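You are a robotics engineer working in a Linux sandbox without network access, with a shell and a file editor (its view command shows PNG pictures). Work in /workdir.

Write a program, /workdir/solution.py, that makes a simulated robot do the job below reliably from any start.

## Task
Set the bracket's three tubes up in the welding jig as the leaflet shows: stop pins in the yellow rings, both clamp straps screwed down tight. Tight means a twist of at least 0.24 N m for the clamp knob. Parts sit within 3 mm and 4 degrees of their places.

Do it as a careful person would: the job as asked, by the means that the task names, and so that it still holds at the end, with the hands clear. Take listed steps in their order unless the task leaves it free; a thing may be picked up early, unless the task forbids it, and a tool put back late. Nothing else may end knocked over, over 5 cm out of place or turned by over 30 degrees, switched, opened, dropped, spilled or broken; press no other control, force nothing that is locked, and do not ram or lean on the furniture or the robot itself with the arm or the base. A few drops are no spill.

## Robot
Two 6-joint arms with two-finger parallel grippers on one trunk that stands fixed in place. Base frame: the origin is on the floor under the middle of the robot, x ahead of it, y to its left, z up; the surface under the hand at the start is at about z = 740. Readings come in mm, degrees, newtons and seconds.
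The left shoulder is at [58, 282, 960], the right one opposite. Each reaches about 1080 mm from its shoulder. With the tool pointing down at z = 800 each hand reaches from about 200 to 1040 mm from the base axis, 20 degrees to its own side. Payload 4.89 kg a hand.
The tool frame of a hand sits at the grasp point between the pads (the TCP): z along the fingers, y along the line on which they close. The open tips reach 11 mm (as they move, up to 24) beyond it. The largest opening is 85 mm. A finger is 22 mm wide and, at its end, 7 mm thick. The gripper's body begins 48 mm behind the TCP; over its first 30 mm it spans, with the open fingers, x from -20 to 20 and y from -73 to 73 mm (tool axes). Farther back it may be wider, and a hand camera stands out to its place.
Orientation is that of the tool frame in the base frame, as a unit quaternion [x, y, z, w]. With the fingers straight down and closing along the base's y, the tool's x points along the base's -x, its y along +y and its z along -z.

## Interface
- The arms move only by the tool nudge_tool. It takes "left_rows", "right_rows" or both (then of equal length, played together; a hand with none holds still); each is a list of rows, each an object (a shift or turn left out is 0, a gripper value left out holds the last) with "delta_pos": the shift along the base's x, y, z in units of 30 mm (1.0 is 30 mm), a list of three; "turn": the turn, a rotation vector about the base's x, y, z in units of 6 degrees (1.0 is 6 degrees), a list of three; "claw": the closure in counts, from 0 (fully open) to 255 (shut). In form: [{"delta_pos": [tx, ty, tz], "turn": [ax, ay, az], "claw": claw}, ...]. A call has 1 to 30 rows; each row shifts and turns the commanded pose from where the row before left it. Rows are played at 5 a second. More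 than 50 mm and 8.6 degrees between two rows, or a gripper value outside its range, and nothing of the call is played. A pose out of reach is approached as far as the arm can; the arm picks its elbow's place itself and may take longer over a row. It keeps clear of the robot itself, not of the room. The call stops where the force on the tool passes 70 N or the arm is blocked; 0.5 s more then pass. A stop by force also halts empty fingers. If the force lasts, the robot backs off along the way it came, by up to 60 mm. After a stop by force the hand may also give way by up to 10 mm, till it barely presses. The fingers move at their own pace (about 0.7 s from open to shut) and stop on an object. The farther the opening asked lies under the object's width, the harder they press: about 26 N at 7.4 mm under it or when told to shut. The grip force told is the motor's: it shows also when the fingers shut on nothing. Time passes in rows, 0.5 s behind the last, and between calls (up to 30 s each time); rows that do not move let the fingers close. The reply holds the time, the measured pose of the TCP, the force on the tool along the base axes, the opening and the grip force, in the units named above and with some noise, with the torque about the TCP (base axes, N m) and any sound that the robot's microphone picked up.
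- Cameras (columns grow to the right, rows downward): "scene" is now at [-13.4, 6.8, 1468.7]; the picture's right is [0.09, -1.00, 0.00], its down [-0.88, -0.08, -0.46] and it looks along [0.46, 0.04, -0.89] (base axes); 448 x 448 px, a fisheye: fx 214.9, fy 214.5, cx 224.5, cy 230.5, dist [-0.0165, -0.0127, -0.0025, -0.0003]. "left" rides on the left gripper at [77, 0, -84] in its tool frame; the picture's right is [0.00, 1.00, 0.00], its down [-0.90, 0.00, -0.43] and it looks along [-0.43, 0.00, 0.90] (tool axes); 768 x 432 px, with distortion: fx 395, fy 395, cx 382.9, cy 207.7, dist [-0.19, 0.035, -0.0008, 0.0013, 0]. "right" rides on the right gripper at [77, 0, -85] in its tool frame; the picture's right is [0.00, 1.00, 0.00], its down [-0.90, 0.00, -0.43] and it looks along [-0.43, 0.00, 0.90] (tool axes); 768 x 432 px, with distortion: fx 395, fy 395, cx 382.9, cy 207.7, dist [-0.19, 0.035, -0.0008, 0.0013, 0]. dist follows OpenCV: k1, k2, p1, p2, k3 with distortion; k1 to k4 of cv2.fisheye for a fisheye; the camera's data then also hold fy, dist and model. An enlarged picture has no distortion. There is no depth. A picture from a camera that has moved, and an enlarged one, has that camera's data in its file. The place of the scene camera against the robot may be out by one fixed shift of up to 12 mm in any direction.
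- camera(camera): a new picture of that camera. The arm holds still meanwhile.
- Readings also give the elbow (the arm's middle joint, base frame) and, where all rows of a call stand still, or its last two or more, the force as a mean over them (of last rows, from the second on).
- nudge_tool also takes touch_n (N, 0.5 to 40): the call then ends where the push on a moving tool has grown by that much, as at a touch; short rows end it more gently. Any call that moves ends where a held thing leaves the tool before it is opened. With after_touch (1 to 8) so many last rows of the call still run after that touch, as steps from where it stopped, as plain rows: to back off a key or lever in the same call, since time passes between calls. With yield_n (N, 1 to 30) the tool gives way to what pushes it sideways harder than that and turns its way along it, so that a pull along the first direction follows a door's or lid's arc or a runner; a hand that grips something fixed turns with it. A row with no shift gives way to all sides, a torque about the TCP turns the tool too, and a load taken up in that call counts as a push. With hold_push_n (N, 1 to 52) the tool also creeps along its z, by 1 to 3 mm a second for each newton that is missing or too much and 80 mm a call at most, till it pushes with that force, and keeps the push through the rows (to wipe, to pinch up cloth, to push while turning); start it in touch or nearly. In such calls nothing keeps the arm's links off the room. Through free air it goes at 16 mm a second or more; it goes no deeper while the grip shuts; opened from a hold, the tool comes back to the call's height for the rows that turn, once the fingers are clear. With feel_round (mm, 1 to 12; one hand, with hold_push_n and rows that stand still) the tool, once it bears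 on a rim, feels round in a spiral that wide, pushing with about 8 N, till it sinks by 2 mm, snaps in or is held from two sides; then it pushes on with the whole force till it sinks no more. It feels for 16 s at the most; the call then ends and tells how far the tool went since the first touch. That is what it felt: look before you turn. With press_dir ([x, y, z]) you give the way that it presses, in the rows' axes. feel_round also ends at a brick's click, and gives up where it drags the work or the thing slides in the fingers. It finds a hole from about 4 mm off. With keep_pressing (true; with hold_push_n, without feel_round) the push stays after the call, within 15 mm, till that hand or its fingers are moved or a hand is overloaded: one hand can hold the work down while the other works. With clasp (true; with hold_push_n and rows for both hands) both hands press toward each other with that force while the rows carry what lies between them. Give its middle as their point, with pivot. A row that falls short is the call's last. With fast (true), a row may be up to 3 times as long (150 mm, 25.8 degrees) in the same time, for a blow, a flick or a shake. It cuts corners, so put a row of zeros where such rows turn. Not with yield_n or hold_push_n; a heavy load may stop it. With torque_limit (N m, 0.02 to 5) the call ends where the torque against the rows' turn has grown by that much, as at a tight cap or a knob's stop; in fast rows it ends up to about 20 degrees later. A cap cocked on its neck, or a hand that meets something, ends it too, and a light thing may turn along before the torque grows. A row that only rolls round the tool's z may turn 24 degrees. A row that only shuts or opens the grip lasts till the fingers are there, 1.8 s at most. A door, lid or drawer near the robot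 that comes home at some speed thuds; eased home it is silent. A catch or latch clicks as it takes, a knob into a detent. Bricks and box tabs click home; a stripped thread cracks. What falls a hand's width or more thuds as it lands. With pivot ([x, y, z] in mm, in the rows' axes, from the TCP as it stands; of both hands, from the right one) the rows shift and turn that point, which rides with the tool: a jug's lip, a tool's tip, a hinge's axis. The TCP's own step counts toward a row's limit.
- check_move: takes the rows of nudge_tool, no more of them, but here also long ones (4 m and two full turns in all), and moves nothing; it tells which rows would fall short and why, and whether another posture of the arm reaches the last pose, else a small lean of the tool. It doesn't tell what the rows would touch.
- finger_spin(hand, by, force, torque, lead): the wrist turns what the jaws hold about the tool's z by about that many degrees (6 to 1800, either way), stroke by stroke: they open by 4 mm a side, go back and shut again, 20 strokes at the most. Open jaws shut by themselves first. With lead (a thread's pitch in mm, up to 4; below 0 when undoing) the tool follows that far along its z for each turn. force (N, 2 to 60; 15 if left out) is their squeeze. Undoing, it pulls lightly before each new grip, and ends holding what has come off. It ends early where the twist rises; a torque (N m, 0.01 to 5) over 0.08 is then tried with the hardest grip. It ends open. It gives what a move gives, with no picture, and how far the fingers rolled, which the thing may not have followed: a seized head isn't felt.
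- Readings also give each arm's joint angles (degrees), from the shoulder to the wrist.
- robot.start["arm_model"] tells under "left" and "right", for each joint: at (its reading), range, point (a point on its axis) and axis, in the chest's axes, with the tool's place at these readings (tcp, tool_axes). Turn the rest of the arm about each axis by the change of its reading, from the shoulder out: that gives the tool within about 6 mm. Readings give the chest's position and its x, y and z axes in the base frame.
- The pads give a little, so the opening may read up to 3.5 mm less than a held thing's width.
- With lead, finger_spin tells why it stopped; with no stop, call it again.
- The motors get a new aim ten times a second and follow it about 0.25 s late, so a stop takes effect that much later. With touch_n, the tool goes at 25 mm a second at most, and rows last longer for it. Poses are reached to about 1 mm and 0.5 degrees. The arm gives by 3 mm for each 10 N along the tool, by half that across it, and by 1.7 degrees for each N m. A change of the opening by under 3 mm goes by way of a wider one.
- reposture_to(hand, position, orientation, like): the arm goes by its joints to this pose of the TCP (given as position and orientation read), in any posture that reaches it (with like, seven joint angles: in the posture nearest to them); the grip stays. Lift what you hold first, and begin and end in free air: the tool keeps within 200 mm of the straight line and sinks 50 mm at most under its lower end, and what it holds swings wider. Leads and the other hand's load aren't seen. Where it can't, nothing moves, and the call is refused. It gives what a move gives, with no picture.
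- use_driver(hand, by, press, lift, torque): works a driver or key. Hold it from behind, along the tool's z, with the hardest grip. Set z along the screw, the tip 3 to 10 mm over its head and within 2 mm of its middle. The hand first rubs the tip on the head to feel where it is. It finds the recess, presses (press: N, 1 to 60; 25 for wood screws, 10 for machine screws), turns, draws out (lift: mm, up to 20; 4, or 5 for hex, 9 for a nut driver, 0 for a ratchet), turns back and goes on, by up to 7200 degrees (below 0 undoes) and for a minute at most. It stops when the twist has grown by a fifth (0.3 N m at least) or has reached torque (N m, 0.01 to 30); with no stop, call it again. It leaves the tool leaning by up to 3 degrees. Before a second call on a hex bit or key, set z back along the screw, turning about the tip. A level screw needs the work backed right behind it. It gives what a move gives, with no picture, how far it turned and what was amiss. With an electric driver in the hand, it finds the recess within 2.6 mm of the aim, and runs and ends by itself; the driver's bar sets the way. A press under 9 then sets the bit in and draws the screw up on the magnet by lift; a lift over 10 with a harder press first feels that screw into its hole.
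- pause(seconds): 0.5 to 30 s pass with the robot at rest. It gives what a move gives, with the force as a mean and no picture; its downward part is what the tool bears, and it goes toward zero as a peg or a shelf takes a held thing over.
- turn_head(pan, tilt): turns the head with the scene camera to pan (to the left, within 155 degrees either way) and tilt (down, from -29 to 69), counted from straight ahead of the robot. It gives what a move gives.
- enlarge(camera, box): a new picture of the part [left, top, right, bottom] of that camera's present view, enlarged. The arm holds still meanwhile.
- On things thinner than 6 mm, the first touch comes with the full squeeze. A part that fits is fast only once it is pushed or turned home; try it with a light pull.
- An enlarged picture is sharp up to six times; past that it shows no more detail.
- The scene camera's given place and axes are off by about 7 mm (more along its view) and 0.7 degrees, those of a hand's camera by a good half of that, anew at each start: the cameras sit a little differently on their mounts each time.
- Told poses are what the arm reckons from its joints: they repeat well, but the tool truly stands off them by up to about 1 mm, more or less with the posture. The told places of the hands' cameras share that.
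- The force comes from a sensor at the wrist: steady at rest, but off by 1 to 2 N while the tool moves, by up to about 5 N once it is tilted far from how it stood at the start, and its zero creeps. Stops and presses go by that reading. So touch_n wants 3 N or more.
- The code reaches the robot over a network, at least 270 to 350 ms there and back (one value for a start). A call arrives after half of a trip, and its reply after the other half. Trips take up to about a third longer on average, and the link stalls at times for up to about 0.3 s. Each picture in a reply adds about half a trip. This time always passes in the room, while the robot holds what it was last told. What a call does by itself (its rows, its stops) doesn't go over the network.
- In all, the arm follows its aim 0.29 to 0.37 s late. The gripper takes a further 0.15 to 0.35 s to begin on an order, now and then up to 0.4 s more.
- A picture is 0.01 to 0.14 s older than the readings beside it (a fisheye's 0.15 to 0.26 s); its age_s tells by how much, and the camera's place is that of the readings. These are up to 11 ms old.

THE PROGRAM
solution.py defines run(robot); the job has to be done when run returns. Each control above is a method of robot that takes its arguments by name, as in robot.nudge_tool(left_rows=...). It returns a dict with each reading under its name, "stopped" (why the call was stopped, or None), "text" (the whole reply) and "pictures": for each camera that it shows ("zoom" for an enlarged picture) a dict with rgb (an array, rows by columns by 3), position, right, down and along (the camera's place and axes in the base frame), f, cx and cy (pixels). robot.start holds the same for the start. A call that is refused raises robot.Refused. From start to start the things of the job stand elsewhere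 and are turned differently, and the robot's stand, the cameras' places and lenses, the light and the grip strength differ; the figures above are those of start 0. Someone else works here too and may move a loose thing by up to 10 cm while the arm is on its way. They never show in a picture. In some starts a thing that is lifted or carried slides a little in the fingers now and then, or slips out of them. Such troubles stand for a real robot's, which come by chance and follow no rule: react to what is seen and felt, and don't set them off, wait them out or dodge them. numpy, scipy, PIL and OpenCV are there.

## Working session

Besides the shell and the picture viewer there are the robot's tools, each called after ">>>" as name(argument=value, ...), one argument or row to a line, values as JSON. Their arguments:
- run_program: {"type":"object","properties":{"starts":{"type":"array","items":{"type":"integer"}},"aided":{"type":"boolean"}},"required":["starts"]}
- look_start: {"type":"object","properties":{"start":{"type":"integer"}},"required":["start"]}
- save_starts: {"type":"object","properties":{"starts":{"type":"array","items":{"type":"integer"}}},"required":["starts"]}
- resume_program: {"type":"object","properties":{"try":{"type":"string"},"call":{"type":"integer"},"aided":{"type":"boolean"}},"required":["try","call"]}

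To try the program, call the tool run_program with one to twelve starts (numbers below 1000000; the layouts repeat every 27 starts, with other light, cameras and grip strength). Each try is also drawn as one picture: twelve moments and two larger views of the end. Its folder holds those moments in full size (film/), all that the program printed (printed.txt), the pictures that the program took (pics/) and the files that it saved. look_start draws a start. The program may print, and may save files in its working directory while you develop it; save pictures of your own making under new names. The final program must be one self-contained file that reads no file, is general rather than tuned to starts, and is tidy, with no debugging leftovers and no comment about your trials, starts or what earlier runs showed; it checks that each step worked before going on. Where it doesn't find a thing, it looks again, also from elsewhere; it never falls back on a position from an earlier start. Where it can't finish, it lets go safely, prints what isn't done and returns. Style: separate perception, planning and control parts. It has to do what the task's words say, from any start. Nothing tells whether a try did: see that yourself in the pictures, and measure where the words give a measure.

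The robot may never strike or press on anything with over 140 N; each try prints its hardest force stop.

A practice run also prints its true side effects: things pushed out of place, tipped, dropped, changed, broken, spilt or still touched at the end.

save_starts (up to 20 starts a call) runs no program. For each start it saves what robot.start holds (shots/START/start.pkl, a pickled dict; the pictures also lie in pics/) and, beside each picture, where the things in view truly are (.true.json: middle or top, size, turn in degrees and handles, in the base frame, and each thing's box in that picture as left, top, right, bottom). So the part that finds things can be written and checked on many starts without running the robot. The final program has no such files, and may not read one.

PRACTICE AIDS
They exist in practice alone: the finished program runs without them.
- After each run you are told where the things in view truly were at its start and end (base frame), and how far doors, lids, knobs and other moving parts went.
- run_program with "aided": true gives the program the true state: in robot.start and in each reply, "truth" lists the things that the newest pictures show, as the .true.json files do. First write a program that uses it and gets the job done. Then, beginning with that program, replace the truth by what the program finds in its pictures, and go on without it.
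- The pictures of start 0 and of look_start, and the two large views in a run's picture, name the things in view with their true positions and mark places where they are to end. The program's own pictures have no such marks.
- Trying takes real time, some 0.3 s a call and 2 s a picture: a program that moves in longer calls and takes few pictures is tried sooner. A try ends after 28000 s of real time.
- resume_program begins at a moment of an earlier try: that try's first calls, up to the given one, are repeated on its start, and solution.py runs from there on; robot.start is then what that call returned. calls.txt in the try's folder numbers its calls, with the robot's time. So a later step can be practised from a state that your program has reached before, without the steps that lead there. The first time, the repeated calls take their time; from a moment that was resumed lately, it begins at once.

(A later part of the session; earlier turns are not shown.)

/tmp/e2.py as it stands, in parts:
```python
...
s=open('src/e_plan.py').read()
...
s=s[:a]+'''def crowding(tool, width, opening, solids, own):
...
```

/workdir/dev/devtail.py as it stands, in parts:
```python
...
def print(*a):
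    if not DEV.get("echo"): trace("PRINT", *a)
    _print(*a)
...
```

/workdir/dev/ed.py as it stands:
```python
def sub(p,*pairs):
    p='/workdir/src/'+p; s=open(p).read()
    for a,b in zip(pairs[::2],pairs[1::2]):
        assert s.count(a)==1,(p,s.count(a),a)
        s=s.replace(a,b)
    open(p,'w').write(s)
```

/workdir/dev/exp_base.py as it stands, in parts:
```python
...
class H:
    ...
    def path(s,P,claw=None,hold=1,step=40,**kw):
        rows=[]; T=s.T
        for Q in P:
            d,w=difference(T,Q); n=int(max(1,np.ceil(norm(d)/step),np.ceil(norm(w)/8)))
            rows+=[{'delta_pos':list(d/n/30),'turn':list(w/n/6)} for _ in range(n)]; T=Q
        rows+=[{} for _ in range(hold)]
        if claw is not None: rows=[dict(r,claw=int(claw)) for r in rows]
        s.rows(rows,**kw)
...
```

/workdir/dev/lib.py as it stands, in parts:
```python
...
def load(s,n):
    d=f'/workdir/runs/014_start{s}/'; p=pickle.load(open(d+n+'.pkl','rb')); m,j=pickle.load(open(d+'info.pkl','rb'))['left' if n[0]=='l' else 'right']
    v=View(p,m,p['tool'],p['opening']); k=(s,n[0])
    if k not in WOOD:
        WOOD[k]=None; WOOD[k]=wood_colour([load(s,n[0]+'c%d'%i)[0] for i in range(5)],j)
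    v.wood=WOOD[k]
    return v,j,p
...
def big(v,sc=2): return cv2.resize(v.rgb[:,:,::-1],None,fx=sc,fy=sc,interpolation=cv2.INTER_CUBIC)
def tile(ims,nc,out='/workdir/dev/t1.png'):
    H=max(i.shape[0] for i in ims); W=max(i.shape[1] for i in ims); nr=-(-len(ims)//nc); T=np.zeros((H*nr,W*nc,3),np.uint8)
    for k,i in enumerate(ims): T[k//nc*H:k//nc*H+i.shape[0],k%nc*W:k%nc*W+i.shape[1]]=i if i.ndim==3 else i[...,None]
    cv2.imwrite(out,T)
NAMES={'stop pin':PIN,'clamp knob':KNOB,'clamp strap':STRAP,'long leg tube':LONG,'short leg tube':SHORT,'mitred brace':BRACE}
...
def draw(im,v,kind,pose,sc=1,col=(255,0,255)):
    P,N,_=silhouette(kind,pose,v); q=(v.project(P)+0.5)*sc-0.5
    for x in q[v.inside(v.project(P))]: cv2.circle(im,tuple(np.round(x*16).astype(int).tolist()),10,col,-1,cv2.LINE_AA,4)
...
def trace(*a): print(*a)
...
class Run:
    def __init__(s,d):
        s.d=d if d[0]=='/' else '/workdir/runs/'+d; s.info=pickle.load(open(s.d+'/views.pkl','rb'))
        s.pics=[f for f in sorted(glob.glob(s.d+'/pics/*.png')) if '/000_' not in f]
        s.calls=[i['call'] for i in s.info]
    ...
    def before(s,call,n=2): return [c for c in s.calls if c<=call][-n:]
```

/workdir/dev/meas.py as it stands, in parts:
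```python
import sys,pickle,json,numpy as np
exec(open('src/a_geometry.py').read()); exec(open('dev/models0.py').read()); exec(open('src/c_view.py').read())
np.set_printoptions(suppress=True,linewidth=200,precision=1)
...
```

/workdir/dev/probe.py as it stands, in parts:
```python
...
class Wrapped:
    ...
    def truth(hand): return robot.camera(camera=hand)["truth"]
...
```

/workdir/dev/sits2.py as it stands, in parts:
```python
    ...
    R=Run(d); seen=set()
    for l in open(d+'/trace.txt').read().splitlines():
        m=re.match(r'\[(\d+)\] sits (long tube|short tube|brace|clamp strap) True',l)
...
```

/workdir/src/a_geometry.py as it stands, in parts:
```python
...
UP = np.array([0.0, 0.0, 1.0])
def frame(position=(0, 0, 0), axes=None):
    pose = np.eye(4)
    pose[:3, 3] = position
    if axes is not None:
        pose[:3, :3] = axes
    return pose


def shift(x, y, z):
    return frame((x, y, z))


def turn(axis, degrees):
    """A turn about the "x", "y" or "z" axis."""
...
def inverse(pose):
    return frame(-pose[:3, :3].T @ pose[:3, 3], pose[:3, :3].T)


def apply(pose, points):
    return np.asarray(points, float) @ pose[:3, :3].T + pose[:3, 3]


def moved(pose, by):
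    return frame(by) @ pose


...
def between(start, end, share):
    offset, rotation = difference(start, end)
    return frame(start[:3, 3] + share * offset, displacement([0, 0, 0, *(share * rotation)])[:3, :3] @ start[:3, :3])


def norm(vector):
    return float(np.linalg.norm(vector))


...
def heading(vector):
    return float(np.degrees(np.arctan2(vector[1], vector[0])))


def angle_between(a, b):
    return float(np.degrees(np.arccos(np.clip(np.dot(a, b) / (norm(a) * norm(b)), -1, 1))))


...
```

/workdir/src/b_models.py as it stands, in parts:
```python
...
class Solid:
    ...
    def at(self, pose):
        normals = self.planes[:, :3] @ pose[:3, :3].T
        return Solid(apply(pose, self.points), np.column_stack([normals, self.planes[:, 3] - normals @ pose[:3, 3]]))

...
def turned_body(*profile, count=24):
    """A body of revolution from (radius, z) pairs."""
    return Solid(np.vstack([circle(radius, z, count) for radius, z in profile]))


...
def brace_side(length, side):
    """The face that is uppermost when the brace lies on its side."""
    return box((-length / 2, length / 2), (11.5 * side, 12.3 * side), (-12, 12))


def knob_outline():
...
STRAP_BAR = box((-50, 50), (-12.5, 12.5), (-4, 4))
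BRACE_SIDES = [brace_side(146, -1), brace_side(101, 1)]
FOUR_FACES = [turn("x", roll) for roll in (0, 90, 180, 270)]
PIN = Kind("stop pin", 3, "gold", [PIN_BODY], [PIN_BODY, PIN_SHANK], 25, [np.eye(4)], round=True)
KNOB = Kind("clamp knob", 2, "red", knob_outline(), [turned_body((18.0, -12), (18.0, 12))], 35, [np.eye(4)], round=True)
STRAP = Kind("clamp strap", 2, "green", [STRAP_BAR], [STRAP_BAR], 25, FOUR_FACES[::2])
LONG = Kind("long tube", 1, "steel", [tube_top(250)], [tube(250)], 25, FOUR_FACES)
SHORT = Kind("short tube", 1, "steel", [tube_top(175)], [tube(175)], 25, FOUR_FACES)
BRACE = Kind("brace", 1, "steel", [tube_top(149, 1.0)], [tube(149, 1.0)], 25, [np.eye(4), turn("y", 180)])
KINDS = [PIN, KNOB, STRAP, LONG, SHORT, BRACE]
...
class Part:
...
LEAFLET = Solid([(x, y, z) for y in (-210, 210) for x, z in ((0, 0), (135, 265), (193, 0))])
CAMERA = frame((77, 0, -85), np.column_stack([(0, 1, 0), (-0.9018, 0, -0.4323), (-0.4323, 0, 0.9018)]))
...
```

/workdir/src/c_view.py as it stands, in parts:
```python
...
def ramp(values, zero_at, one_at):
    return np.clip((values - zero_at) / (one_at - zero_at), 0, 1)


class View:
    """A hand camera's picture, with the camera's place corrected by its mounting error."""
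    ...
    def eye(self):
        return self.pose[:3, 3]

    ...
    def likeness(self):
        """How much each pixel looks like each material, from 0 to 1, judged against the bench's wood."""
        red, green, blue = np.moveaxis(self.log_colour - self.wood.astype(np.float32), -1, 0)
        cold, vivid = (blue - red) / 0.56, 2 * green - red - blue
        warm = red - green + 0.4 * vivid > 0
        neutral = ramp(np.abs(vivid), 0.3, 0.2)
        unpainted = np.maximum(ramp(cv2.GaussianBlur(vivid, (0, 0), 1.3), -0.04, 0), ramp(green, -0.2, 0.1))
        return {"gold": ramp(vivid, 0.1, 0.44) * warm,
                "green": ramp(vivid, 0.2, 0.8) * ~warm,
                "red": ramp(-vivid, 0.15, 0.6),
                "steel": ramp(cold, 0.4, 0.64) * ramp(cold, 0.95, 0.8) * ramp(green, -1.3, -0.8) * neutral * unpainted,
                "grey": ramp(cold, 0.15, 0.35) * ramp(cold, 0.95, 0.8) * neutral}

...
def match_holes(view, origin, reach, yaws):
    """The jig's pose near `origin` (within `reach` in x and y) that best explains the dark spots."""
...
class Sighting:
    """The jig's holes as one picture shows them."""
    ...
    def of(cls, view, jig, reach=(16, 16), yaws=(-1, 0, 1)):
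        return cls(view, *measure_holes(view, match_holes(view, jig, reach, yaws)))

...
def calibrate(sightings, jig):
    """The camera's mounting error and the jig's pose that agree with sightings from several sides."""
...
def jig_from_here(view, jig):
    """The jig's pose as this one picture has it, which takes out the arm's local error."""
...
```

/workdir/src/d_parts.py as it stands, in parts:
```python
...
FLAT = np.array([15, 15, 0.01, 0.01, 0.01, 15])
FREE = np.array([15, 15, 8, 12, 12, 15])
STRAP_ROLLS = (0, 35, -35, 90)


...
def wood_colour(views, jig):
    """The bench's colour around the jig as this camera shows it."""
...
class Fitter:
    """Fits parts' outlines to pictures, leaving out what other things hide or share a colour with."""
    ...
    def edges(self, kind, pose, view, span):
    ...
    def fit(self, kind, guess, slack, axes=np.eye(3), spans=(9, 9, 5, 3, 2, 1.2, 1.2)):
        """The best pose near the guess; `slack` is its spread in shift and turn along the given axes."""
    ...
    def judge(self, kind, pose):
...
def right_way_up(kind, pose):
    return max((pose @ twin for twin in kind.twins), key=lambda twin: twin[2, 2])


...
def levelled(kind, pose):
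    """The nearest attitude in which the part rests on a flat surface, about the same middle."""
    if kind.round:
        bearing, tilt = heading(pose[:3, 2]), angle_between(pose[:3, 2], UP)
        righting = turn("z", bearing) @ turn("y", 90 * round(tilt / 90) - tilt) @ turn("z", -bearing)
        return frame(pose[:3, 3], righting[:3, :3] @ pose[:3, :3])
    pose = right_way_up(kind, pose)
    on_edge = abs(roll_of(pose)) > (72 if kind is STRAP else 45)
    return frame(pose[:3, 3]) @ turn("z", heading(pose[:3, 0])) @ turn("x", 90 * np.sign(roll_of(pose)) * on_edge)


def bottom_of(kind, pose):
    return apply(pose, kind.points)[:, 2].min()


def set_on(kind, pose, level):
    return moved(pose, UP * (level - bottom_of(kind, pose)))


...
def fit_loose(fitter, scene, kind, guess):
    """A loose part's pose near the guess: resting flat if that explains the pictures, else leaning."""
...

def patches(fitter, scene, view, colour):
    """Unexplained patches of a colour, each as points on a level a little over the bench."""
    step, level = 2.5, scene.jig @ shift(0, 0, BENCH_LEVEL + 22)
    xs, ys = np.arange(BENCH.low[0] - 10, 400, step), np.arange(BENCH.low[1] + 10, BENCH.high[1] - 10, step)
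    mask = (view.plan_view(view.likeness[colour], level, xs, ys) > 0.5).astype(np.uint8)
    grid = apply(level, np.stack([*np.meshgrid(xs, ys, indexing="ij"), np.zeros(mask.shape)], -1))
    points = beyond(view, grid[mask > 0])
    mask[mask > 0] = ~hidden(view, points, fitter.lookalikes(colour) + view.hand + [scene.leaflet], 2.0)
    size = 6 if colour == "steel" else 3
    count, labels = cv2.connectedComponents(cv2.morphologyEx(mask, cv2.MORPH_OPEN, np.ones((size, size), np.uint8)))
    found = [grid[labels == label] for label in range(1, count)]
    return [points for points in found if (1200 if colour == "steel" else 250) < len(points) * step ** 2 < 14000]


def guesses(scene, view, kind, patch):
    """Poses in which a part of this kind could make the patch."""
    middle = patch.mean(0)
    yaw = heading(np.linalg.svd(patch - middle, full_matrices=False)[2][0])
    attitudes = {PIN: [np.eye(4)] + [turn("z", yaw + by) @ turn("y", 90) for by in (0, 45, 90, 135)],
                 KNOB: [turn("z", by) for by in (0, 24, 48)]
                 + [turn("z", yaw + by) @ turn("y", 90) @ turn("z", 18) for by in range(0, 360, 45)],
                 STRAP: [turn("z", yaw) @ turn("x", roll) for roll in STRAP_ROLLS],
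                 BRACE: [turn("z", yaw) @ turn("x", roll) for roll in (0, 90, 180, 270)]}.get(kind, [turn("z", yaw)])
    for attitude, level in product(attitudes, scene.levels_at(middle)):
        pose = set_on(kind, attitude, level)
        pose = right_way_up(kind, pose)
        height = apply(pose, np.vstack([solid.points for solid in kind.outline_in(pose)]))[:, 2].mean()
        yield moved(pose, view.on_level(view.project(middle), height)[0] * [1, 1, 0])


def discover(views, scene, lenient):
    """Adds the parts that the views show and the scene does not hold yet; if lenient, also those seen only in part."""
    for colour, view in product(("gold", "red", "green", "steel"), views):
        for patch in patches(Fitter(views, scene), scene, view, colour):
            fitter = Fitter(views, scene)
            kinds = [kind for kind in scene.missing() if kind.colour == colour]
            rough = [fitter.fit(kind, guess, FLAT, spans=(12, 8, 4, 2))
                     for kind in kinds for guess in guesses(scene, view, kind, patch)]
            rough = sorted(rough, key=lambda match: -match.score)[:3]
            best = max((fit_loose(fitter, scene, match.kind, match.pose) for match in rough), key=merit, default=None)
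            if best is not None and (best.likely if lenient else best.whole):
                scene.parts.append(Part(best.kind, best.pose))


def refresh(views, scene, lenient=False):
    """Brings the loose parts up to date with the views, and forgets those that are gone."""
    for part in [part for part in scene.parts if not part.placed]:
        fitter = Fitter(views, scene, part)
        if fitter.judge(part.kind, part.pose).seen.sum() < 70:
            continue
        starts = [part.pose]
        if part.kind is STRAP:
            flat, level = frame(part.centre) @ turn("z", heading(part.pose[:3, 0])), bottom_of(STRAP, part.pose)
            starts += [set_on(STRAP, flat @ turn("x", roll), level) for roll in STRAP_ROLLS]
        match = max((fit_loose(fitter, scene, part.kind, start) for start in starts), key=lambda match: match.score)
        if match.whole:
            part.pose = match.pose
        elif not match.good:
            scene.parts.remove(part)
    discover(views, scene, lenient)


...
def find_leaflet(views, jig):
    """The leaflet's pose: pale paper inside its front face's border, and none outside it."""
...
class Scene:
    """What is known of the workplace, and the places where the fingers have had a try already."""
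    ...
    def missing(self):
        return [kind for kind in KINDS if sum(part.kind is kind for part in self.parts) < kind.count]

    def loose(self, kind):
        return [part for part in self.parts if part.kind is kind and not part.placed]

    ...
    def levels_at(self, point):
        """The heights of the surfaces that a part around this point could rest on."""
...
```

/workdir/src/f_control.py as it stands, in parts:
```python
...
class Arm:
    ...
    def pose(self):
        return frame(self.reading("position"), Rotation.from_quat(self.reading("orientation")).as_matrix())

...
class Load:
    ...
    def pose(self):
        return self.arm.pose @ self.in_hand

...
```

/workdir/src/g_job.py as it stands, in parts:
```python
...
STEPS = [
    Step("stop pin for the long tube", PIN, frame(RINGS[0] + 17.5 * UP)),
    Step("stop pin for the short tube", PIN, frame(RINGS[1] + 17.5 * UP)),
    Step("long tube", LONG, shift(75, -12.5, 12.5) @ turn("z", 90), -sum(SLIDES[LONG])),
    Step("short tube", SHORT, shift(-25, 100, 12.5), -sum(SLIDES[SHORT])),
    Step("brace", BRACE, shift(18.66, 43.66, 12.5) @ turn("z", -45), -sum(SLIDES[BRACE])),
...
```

View /workdir/dev/t1.png

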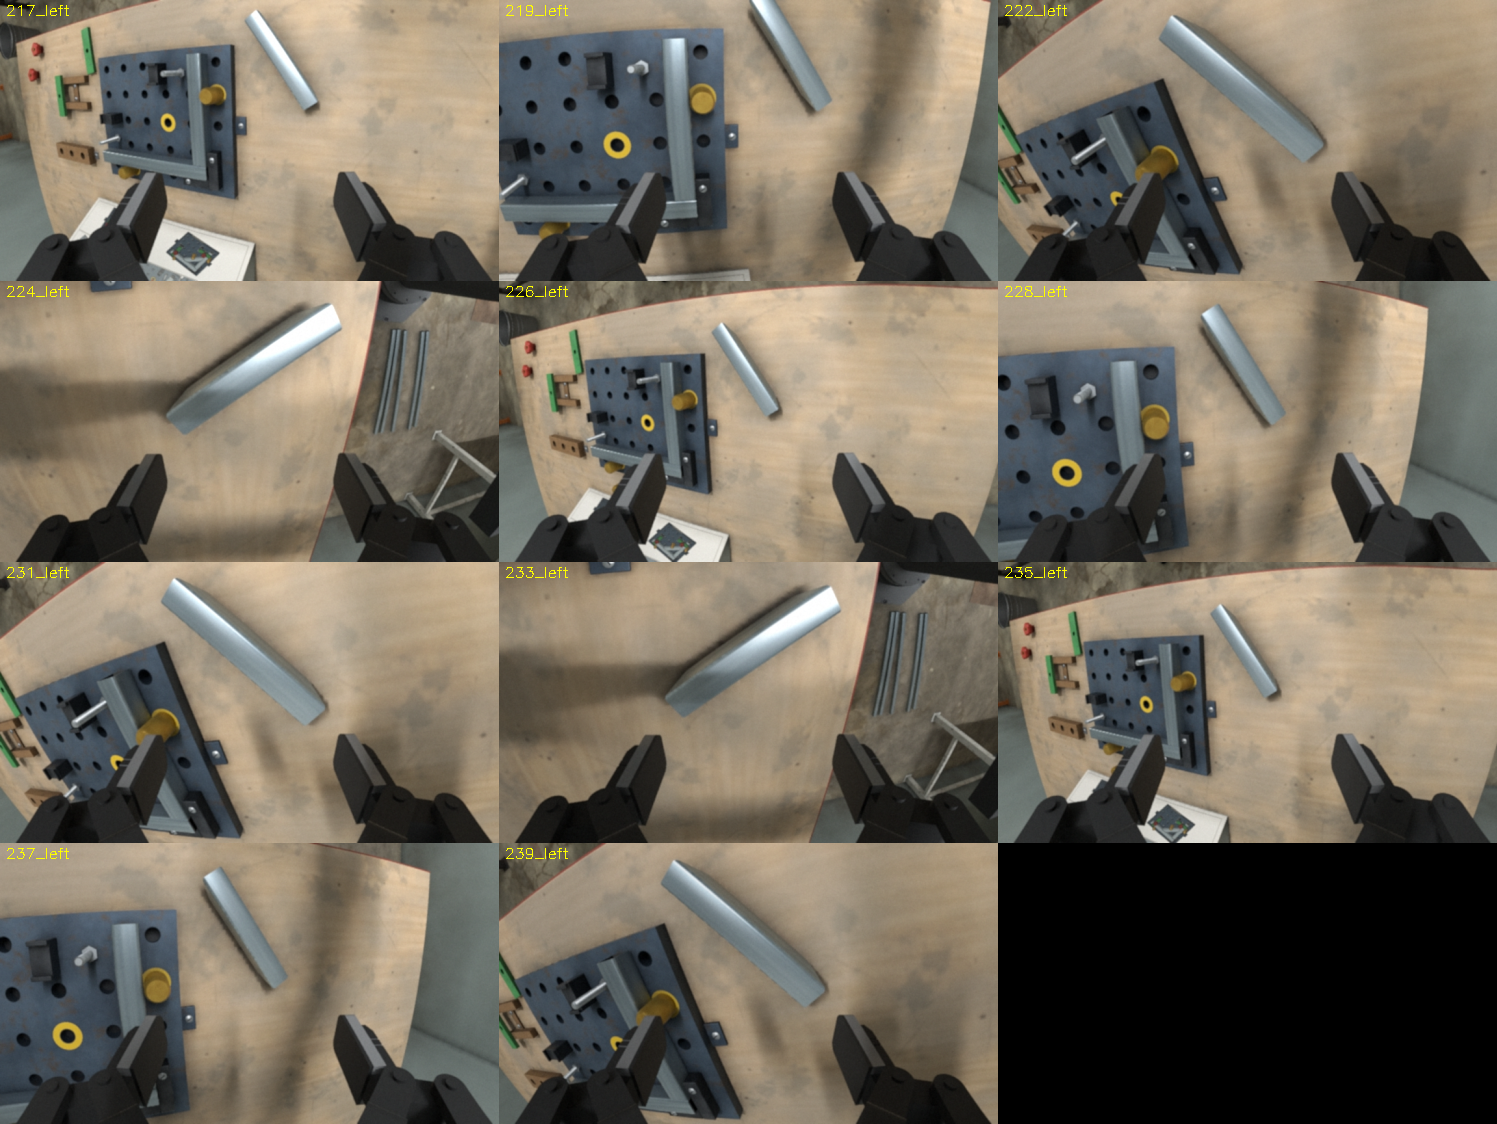

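View /workdir/dev/t2.png

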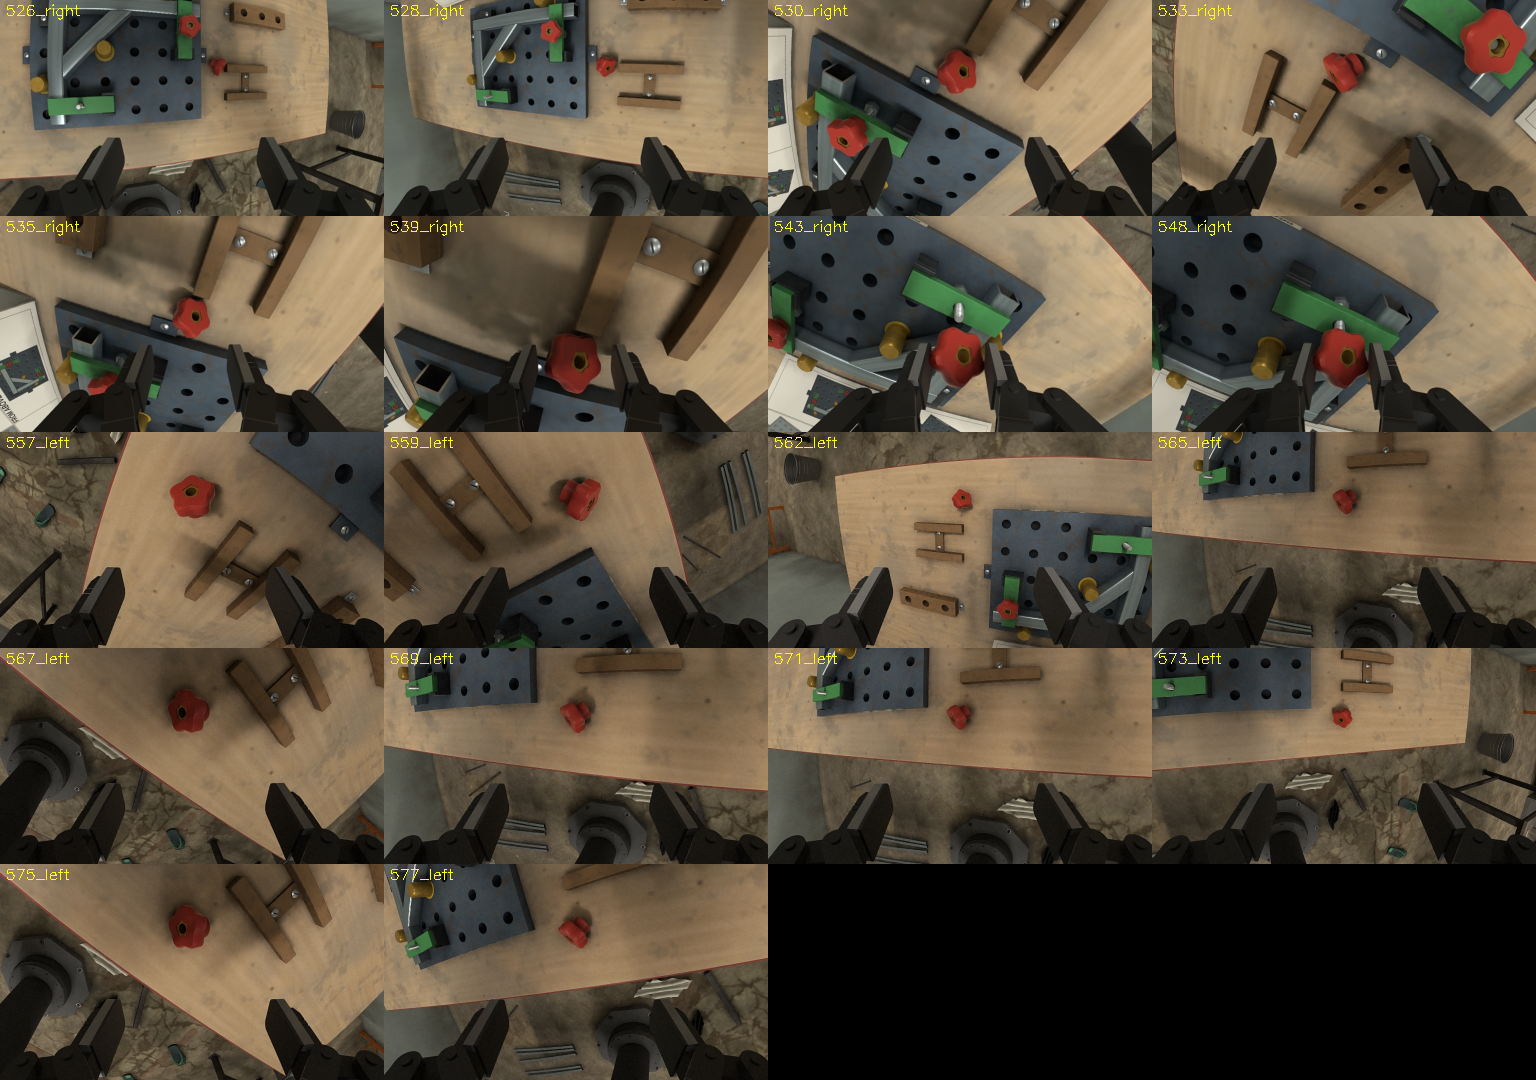

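```bash
cd /workdir && cat >> dev/lib.py <<'EOF'
class Bare:
    """a run of the final build: views rebuilt from the saved pictures alone"""
    def __init__(s,d):
        s.d='/workdir/runs/'+d; s.files={int(f.split('/')[-1].split('_')[0]):f for f in sorted(glob.glob(s.d+'/pics/*.png')) if '/000_' not in f}
        cache=s.d+'/bare.pkl'
        if not os.path.exists(cache):
            out={}; jig=None
            for hand in ('right','left'):
                ns=[n for n,f in s.files.items() if hand in f][:6 if hand=='right' else 5]
                V=[s.raw(n,np.eye(4),None) for n in ns]
                if jig is None: jig=match_holes(V.pop(0),shift(850,20,756),(180,220),range(-20,21,2))
                S=[x for x in (Sighting.of(v,jig) for v in V) if len(x.places)>=6]
                mount,jig=calibrate(S,jig)
                for v in V: v.pose=v.told@mount
                wood=wood_colour(V,jig)
                for v in V: v.wood=wood
                out[hand]=(mount,wood,jig); out.setdefault('V',[]).extend(V)
            jig=between(out['right'][2],jig,0.5); leaf=find_leaflet(out.pop('V'),jig)
            pickle.dump((out,jig,leaf),open(cache,'wb'))
        s.cal,s.jig,s.leaf=pickle.load(open(cache,'rb'))
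    def raw(s,n,mount,wood,opening=85):
        f=s.files[n]; p=json.load(open(f[:-3]+'json')); p['rgb']=cv2.imread(f)[:,:,::-1].copy()
        v=View(p,mount,None,opening,wood); v.tool=v.told@inverse(CAMERA); return v
    def view(s,n,opening=85,local=True):
        mount,wood,_=s.cal['left' if 'left' in s.files[n] else 'right']; v=s.raw(n,mount,wood,opening)
        if local: v.pose=s.jig@inverse(jig_from_here(v,s.jig))@v.pose
        return v
    def scene(s,placed):
        sc=Scene(s.jig); sc.leaflet=LEAFLET.at(s.leaf)
        sc.parts=[Part(st.kind,moved(s.jig@st.place,-7*UP*(st.kind is KNOB)),True) for st in STEPS[:placed]]
        return sc
def say(m): return f"{m.kind.name} {m.pose[:3,3]} z-axis {m.pose[:3,2].round(2)} y {m.pose[:3,1].round(2)} yaw {heading(m.pose[:3,0]):.0f} seen {m.seen} found {m.found} share {m.share:.2f} good {m.good} whole {m.whole}"
EOF
cat > dev/b1.py <<'EOF'
exec(open('/workdir/dev/lib.py').read())
B=Bare('039_start54007'); sc=B.scene(4)
refresh([B.view(217),B.view(219)],sc)
p=sc.parts[-1]; print(p.kind.name,p.centre,p.pose[:3,:3].round(2),heading(p.pose[:3,0]))
V=[B.view(222),B.view(224)]; f=Fitter(V,sc,p)
print('far pose  ',say(f.judge(BRACE,p.pose)))
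m=fit_loose(f,sc,BRACE,p.pose); print('close fit ',say(m))
T=shift(712,178,752.5)@turn('z',34)@turn('x',-90); print('true      ',say(f.judge(BRACE,T))); m2=fit_loose(f,sc,BRACE,T); print('from true ',say(m2))
ims=[]
for v in V:
    im=big(v,1); draw(im,v,BRACE,p.pose,1,(255,0,255)); draw(im,v,BRACE,T,1,(0,255,0)); draw(im,v,BRACE,m.pose,1,(0,0,255)); ims+=[im,(v.likeness['steel']*255).astype(np.uint8)]
tile(ims,2)
EOF
python dev/b1.py
```

```text
clamp strap [ 764.9 -359.7  758.1] [[ 1. -0.  0.]
 [ 0.  1. -0.]
 [-0.  0.  1.]] 0.33661019300858147
far pose   brace [ 764.9 -359.7  758.1] z-axis [ 0. -0.  1.] y [-0.  1.  0.] yaw 0 seen [20.1 51.7  0.  61.7] found [0. 0. 0. 0.] share 0.00 good False whole False
close fit  brace [ 764.9 -359.7  766.6] z-axis [0. 0. 1.] y [-0.  1.  0.] yaw 0 seen [19.9 39.3  0.  47.1] found [0. 0. 0. 0.] share 0.00 good False whole False
true       brace [712.  178.  752.5] z-axis [-0.6  0.8  0. ] y [-0.  0. -1.] yaw 34 seen [ 45.3 285.8  45.1 285.4] found [ 14.  271.4  24.4 270.8] share 0.88 good True whole True
from true  brace [714.1 179.5 752.6] z-axis [ 0.6 -0.8 -0. ] y [-0. -0. -1.] yaw -145 seen [ 45.4 285.4  45.4 285.4] found [  3.  272.2  42.8 275.3] share 0.90 good False whole False
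```

View /workdir/dev/t1.png

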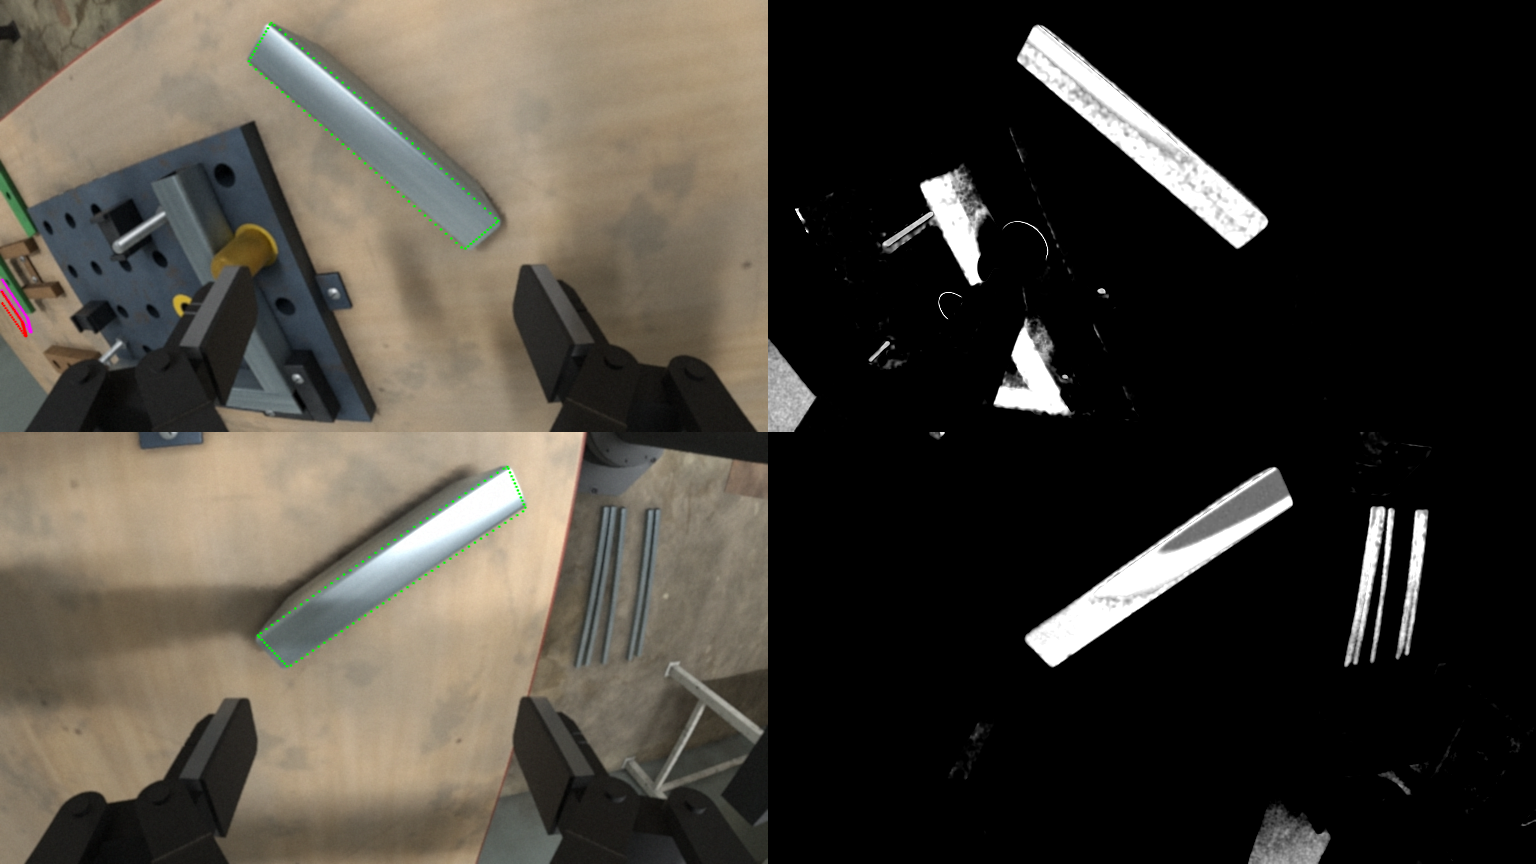

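```bash
cd /workdir && cat > dev/b1.py <<'EOF'
exec(open('/workdir/dev/lib.py').read())
B=Bare('039_start54007'); sc=B.scene(4)
T=shift(712,178,752.5)@turn('z',34)@turn('x',-90)
for n in (217,222,224,226,228,231,233,239,242):
    v=B.view(n); f=Fitter([v],sc); e=f.edges(BRACE,T,v,6)
    loc=e.normals@turn('z',34)[:3,:3]
    print(n,[ (np.median(e.offsets[m]).round(1), e.crossed[m].mean().round(1)) if m.any() else None for m in (loc[:,0]>0.7,loc[:,0]<-0.7,loc[:,1]>0.7,loc[:,1]<-0.7)], v.wood.round(2).tolist())
B=Bare('039_start54008'); sc=B.scene(9)
for pair in ((526,528),(530,533),(557,559),(562,565),(567,569),(571,573),(575,577)):
    V=[B.view(n) for n in pair]; sc=B.scene(9); refresh(V,sc); f=Fitter(V,B.scene(9))
    print(pair,[say(f.judge(KNOB,p.pose)) for p in sc.loose(KNOB)])
V=[B.view(n) for n in (557,559,567,569)]; f=Fitter(V,B.scene(9))
ms=[f.fit(KNOB,shift(723,-111,755)@turn('z',b)@turn('y',50)@turn('z',s),FREE*2) for b in range(0,360,45) for s in (0,24,48)]
for m in sorted(ms,key=lambda m:-m.score)[:4]: print(say(m), angle_between(m.pose[:3,2],UP), apply(m.pose,np.vstack([s.points for s in KNOB.outline]))[:,2].min()-B.jig[2,3])
EOF
python dev/b1.py
```

```text
217 [(np.float64(3.4), np.float64(0.9)), (np.float64(-0.4), np.float64(0.7)), (np.float64(0.0), np.float64(0.9)), (np.float64(-1.0), np.float64(1.0))] [5.090000152587891, 4.989999771118164, 4.809999942779541]
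222 [(np.float64(2.4), np.float64(1.0)), (np.float64(1.2), np.float64(1.0)), (np.float64(0.0), np.float64(1.0)), (np.float64(-0.9), np.float64(1.0))] [5.090000152587891, 4.989999771118164, 4.809999942779541]
224 [(np.float64(2.4), np.float64(1.0)), (np.float64(-6.4), np.float64(0.5)), (np.float64(-0.8), np.float64(1.0)), (np.float64(0.0), np.float64(1.0))] [5.090000152587891, 4.989999771118164, 4.809999942779541]
226 [(np.float64(3.3), np.float64(0.9)), (np.float64(1.0), np.float64(0.9)), (np.float64(0.0), np.float64(1.0)), (np.float64(-1.1), np.float64(1.0))] [5.090000152587891, 4.989999771118164, 4.809999942779541]
228 [(np.float64(1.7), np.float64(1.0)), (np.float64(2.0), np.float64(0.8)), (np.float64(-0.5), np.float64(1.0)), (np.float64(0.0), np.float64(1.0))] [5.090000152587891, 4.989999771118164, 4.809999942779541]
231 [(np.float64(2.7), np.float64(1.0)), (np.float64(0.9), np.float64(1.0)), (np.float64(0.0), np.float64(1.0)), (np.float64(-0.7), np.float64(1.0))] [5.090000152587891, 4.989999771118164, 4.809999942779541]
233 [(np.float64(2.1), np.float64(1.0)), (np.float64(-4.3), np.float64(0.6)), (np.float64(-0.7), np.float64(1.0)), (np.float64(0.0), np.float64(1.0))] [5.090000152587891, 4.989999771118164, 4.809999942779541]
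239 [(np.float64(2.6), np.float64(1.0)), (np.float64(0.8), np.float64(1.0)), (np.float64(0.0), np.float64(1.0)), (np.float64(-0.9), np.float64(1.0))] [5.090000152587891, 4.989999771118164, 4.809999942779541]
242 [(np.float64(2.3), np.float64(1.0)), (np.float64(-6.1), np.float64(0.5)), (np.float64(-0.5), np.float64(1.0)), (np.float64(0.0), np.float64(1.0))] [5.090000152587891, 4.989999771118164, 4.809999942779541]
(526, 528) ['clamp knob [840.4 -89.1 752. ] z-axis [ 0. -0.  1.] y [-0.5  0.9  0. ] yaw 31 seen [62.1 51.7 85.9 51.2] found [32.2 32.3 60.9 39.8] share 0.66 good True whole True']
(530, 533) ['clamp knob [841.  -88.3 749. ] z-axis [-0.1  0.   1. ] y [-0.5  0.8 -0.1] yaw 33 seen [69.7 52.7 73.1 54. ] found [51.3 33.9 49.1 27.2] share 0.65 good True whole True']
(557, 559) []
(562, 565) ['clamp knob [ 722.9 -113.2  758. ] z-axis [-0.5  0.9 -0. ] y [-0.8 -0.5  0.3] yaw -151 seen [71.  49.1 70.  52. ] found [50.6 41.3 41.1 38.4] share 0.71 good True whole True']
(567, 569) []
(571, 573) ['clamp knob [ 722.8 -113.3  758. ] z-axis [-0.5  0.9 -0. ] y [-0.8 -0.5  0.3] yaw -150 seen [65.4 43.8 73.1 58.6] found [47.8 31.2 45.3 43.9] share 0.70 good True whole True']
(575, 577) []
clamp knob [ 722.9 -111.1  755.1] z-axis [-0.5  0.7  0.5] y [-0.8 -0.6  0. ] yaw 128 seen [135.9  97.7 140.2 108.7] found [129.2  93.8 136.8 103.8] share 0.96 good True whole True 57.38965327128509 -16.760297991242282
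clamp knob [ 722.9 -111.2  755.1] z-axis [-0.5  0.7  0.6] y [-0.8 -0.6  0. ] yaw 128 seen [138.1  97.7 140.1 105.9] found [130.7  94.7 135.9 101.7] share 0.96 good True whole True 56.907305156553164 -16.67567486737994
clamp knob [ 722.9 -111.2  755.1] z-axis [-0.5  0.7  0.6] y [-0.8 -0.6  0. ] yaw 127 seen [137.6  94.5 140.2 108.8] found [129.7  91.8 135.5 104.8] share 0.96 good True whole True 56.62923066705613 -16.67961761280003
clamp knob [ 722.9 -111.1  755.2] z-axis [-0.5  0.7  0.5] y [ 0.1 -0.6  0.8] yaw -152 seen [133.3  93.6 139.9 109.7] found [126.9  90.  136.6 104.7] share 0.96 good True whole True 57.33699718643146 -16.657325980649716
```

```bash
cd /workdir && cp -r src bak/src_040 && df -h . | tail -1 && ls -d runs/*/views.pkl | sed 's/runs\///; s/_start.*//' | sort | uniq -c | tr '\n' ' '; cat > dev/picks.py <<'EOF'
"""replays the close looks before each pick of aided runs; compares with the truth. picks.py pattern out.pkl"""
exec(open('/workdir/dev/lib.py').read())
res={}
for d in sorted(sum((glob.glob('/workdir/runs/'+p) for p in sys.argv[1].split(',')),[])):
    if not os.path.exists(d+'/views.pkl'): continue
    R=Run(d)
    for l in open(d+'/trace.txt'):
        if '] pick ' not in l: continue
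        call=int(l[1:l.index(']')]); cs=R.before(call,3)[:2]; kind=next(k for k in KINDS if 'pick '+k.name in l)
        at=np.array(l.split('[')[2].split(']')[0].split(),float)
        sc=R.scene(cs[0]); V=[R.view(c) for c in cs]
        if not sc.loose(kind) or not V[1].info['truth']: continue
        part=min(sc.loose(kind),key=lambda p:norm(p.centre-at)); t0=time.time(); refresh(V,sc); dt=time.time()-t0
        c=[t for v in V for t in v.info['truth'] or [] if NAMES.get(t['name']) is kind]
        if not c: continue
        X=apply(part.pose,(0,0,-7)) if kind is PIN else part.centre
        t=min(c,key=lambda t:norm(np.array(t['centre'])-X)); m=Fitter(V,sc,part).judge(kind,part.pose)
        tilt=angle_between(right_way_up(kind,part.pose)[:3,2],UP); tt=t['tilt']
        if not kind.round: tt=min(tt,180-tt); tt=min(tt,90-tt) if kind in (LONG,SHORT) else tt
        res[d.split('/')[-1],call]=(kind.name,part in sc.parts,round(norm((np.array(t['centre'])-X)[:2]),1),round(float(t['centre'][2]-X[2]),1),round(tilt),tt,round(m.share,2),round(dt,1))
pickle.dump(res,open(sys.argv[2],'wb')); print(len(res),'picks; time',sum(v[-1] for v in res.values()))
for k,v in res.items():
    if not v[1] or v[2]>2.5 or abs(v[3])>2.5 or abs(v[4]-v[5])>6 or v[6]<0.8: print(k,v)
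EOF
(python dev/picks.py '02[56]_*' /tmp/a1.pkl > /tmp/a1.txt 2>&1 &  python dev/picks.py '02[78]_*' /tmp/a2.pkl > /tmp/a2.txt 2>&1; wait); cat /tmp/a1.txt /tmp/a2.txt
```

```text
/dev/vda        252G  7.6G   74G  10% /
      1 016       2 017       4 018       6 019       8 020       8 021       3 022       4 023       8 024       8 025       8 026       8 027       6 028 177 picks; time 130.2
148 picks; time 108.7
('028_start76', 426) ('clamp knob', True, 2.4, -5.4, 90, 0, np.float64(0.6), 0.2)
```

```bash
cd /workdir && cat > /tmp/e.py <<'EOF'
exec(open('dev/ed.py').read())
sub('b_models.py', 'BRACE_SIDES = [brace_side(146, -1), brace_side(101, 1)]', '''KNOB_BODY = turned_body((11, -12), (18, -1), (18, 12))
BRACE_SIDES = [brace_side(149, -1), brace_side(101, 1)]''')
sub('b_models.py', 'knob_outline(), [turned_body((18.0, -12), (18.0, 12))], 35', 'knob_outline(), [KNOB_BODY], 35')
sub('c_view.py', '''        return {"gold": ramp(vivid, 0.1, 0.44) * warm,
''', '''        steel = ramp(cold, 0.4, 0.64) * ramp(cold, 0.95, 0.8) * ramp(green, -1.3, -0.8) * neutral * unpainted
        glare = ramp(self.rgb.min(2).astype(np.float32), 230, 245)
        return {"gold": ramp(vivid, 0.1, 0.44) * warm,
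''')
sub('c_view.py', '''"steel": ramp(cold, 0.4, 0.64) * ramp(cold, 0.95, 0.8) * ramp(green, -1.3, -0.8) * neutral * unpainted,''', '''"steel": np.maximum(steel, glare),''')
sub('d_parts.py', '''STRAP_ROLLS = (0, 35, -35, 90)
''', '''RESTING_TILTS = {PIN: (0, 90, 180), KNOB: (0, 57, 90, 180)}
''')
sub('d_parts.py', '''        righting = turn("z", bearing) @ turn("y", 90 * round(tilt / 90) - tilt) @ turn("z", -bearing)
''', '''        to_rest = min((resting - tilt for resting in RESTING_TILTS[kind]), key=abs)
        righting = turn("z", bearing) @ turn("y", to_rest) @ turn("z", -bearing)
''')
sub('d_parts.py', '''def patches(fitter, scene, view, colour):''', '''def attitudes(kind, yaw):
    """The attitudes worth trying for a part of this kind that seems to stretch along `yaw`."""
    if kind is KNOB:
        return [turn("z", spin) for spin in (0, 24, 48)] + [
            turn("z", yaw + by) @ turn("y", tilt) @ turn("z", 18) for by in range(0, 360, 45) for tilt in (57, 90)]
    if kind is PIN:
        return [np.eye(4)] + [turn("z", yaw + by) @ turn("y", 90) for by in (0, 45, 90, 135)]
    rolls = {STRAP: (0, 35, -35, 90), BRACE: (0, 90, 180, 270)}.get(kind, (0,))
    return [turn("z", yaw) @ turn("x", roll) for roll in rolls]


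def fit_guesses(fitter, scene, guessed):
    """Full fits from the most promising of these (kind, pose) pairs."""
    rough = [fitter.fit(kind, pose, FLAT, spans=(12, 8, 4, 2)) for kind, pose in guessed]
    rough.sort(key=lambda match: -match.score)
    return [fit_loose(fitter, scene, match.kind, match.pose) for match in rough[:4]]


def patches(fitter, scene, view, colour):''')
sub('d_parts.py', '''    attitudes = {PIN: [np.eye(4)] + [turn("z", yaw + by) @ turn("y", 90) for by in (0, 45, 90, 135)],
                 KNOB: [turn("z", by) for by in (0, 24, 48)]
                 + [turn("z", yaw + by) @ turn("y", 90) @ turn("z", 18) for by in range(0, 360, 45)],
                 STRAP: [turn("z", yaw) @ turn("x", roll) for roll in STRAP_ROLLS],
                 BRACE: [turn("z", yaw) @ turn("x", roll) for roll in (0, 90, 180, 270)]}.get(kind, [turn("z", yaw)])
    for attitude, level in product(attitudes, scene.levels_at(middle)):
        pose = set_on(kind, attitude, level)
        pose = right_way_up(kind, pose)
''', '''    for attitude, level in product(attitudes(kind, yaw), scene.levels_at(middle)):
        pose = right_way_up(kind, set_on(kind, attitude, level))
''')
sub('d_parts.py', '''            fitter = Fitter(views, scene)
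            kinds = [kind for kind in scene.missing() if kind.colour == colour]
            rough = [fitter.fit(kind, guess, FLAT, spans=(12, 8, 4, 2))
                     for kind in kinds for guess in guesses(scene, view, kind, patch)]
            rough = sorted(rough, key=lambda match: -match.score)[:3]
            best = max((fit_loose(fitter, scene, match.kind, match.pose) for match in rough), key=merit, default=None)
''', '''            kinds = [kind for kind in scene.missing() if kind.colour == colour]
            guessed = [(kind, pose) for kind in kinds for pose in guesses(scene, view, kind, patch)]
            best = max(fit_guesses(Fitter(views, scene), scene, guessed), key=merit, default=None)
''')
sub('d_parts.py', '''        fitter = Fitter(views, scene, part)
        if fitter.judge(part.kind, part.pose).seen.sum() < 70:
            continue
        starts = [part.pose]
        if part.kind is STRAP:
            flat, level = frame(part.centre) @ turn("z", heading(part.pose[:3, 0])), bottom_of(STRAP, part.pose)
            starts += [set_on(STRAP, flat @ turn("x", roll), level) for roll in STRAP_ROLLS]
        match = max((fit_loose(fitter, scene, part.kind, start) for start in starts), key=lambda match: match.score)
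''', '''        kind, fitter = part.kind, Fitter(views, scene, part)
        if fitter.judge(kind, part.pose).seen.sum() < 70:
            continue
        match = fit_loose(fitter, scene, kind, part.pose)
        if kind is STRAP or match.share < 0.85 or not match.good:
            others = [right_way_up(kind, set_on(kind, moved(attitude, part.centre), bottom_of(kind, part.pose)))
                      for attitude in attitudes(kind, heading(part.pose[:3, 0]))]
            match = max([match] + fit_guesses(fitter, scene, [(kind, pose) for pose in others]), key=merit)
''')
EOF
python /tmp/e.py; cat > dev/b1.py <<'EOF'
exec(open('/workdir/dev/lib.py').read())
B=Bare('039_start54007'); sc=B.scene(4)
for pair in ((217,219),(222,224),(226,228),(231,233),(239,242)):
    V=[B.view(n) for n in pair]; t0=time.time(); refresh(V,sc); f=Fitter(V,B.scene(4))
    print(pair,[say(f.judge(BRACE,p.pose)) for p in sc.loose(BRACE)],round(time.time()-t0,1))
B=Bare('039_start54008'); sc=B.scene(9)
for pair in ((526,528),(530,533),(557,559),(562,565),(567,569),(571,573),(575,577)):
    V=[B.view(n) for n in pair]; t0=time.time(); refresh(V,sc); f=Fitter(V,B.scene(9))
    print(pair,[(round(angle_between(p.pose[:3,2],UP)),say(f.judge(KNOB,p.pose))) for p in sc.loose(KNOB)],round(time.time()-t0,1))
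EOF
python dev/b1.py
(python dev/picks.py '02[56]_*' /tmp/b1.pkl > /tmp/a1.txt 2>&1 &  python dev/picks.py '02[78]_*' /tmp/b2.pkl > /tmp/a2.txt 2>&1; wait); cat /tmp/a1.txt /tmp/a2.txt
```

```text
(217, 219) ['brace [712.2 178.6 752.6] z-axis [-0.6  0.8 -0. ] y [-0. -0. -1.] yaw 34 seen [ 46.7 272.9  23.7 287.8] found [ 38.5 271.3  19.7 287.5] share 0.98 good True whole True'] 3.2
(222, 224) ['brace [712.5 178.4 752.6] z-axis [ 0.6 -0.8  0. ] y [-0. -0. -1.] yaw -145 seen [ 45.1 291.   45.4 291.4] found [ 41.3 276.9  42.9 281.3] share 0.95 good True whole True'] 0.9
(226, 228) ['brace [712.2 178.3 752.6] z-axis [-0.6  0.8  0. ] y [-0. -0. -1.] yaw 35 seen [ 46.  288.6  46.3 288.9] found [ 38.5 287.7  41.3 282.6] share 0.97 good True whole True'] 1.2
(231, 233) ['brace [712.5 178.3 752.6] z-axis [ 0.6 -0.8 -0. ] y [-0. -0. -1.] yaw -146 seen [ 45.2 291.   45.5 291.4] found [ 41.7 289.4  44.3 285.7] share 0.98 good True whole True'] 0.8
(239, 242) ['brace [712.6 178.5 752.6] z-axis [ 0.6 -0.8 -0. ] y [-0. -0. -1.] yaw -145 seen [ 45.1 291.   45.5 291.4] found [ 39.9 285.   44.  290.3] share 0.98 good True whole True'] 0.9
(526, 528) [(57, 'clamp knob [842.3 -87.7 755.7] z-axis [-0.5 -0.7  0.5] y [ 0.8 -0.6  0.1] yaw -121 seen [68.4 44.2 76.1 53.3] found [68.3 44.2 75.3 47.1] share 0.97 good True whole True')] 1.4
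(530, 533) [(57, 'clamp knob [842.5 -87.8 755.8] z-axis [-0.5 -0.7  0.5] y [ 0.8 -0.6  0. ] yaw -124 seen [63.6 52.1 74.7 51.9] found [59.9 49.3 73.2 51.9] share 0.97 good True whole True')] 0.3
(557, 559) [(57, 'clamp knob [ 722.9 -110.9  755.8] z-axis [-0.5  0.7  0.5] y [-0.8 -0.6  0. ] yaw 128 seen [65.1 48.6 59.6 63.1] found [60.2 45.6 57.2 62.7] share 0.95 good True whole True')] 2.5
(562, 565) [(57, 'clamp knob [ 722.7 -110.8  755.8] z-axis [-0.5  0.7  0.5] y [-0.8 -0.6  0. ] yaw 129 seen [64.5 52.5 73.4 49.5] found [63.6 51.2 73.4 47.7] share 0.98 good True whole True')] 0.2
(567, 569) [(57, 'clamp knob [ 722.9 -111.2  755.8] z-axis [-0.5  0.7  0.5] y [-0.8 -0.6  0. ] yaw 128 seen [73.  47.6 80.5 43.3] found [71.3 47.2 80.5 39.3] share 0.98 good True whole True')] 0.2
(571, 573) [(57, 'clamp knob [ 722.8 -111.   755.8] z-axis [-0.5  0.7  0.5] y [-0.8 -0.6 -0. ] yaw 128 seen [74.4 49.6 68.5 50.1] found [74.2 49.6 67.3 46. ] share 0.98 good True whole True')] 0.2
(575, 577) [(57, 'clamp knob [ 723.  -111.   755.8] z-axis [-0.5  0.7  0.5] y [-0.8 -0.6 -0. ] yaw 128 seen [76.8 46.4 84.3 37. ] found [75.1 45.8 82.1 35. ] share 0.97 good True whole True')] 0.2
177 picks; time 132.1
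148 picks; time 113.9
```

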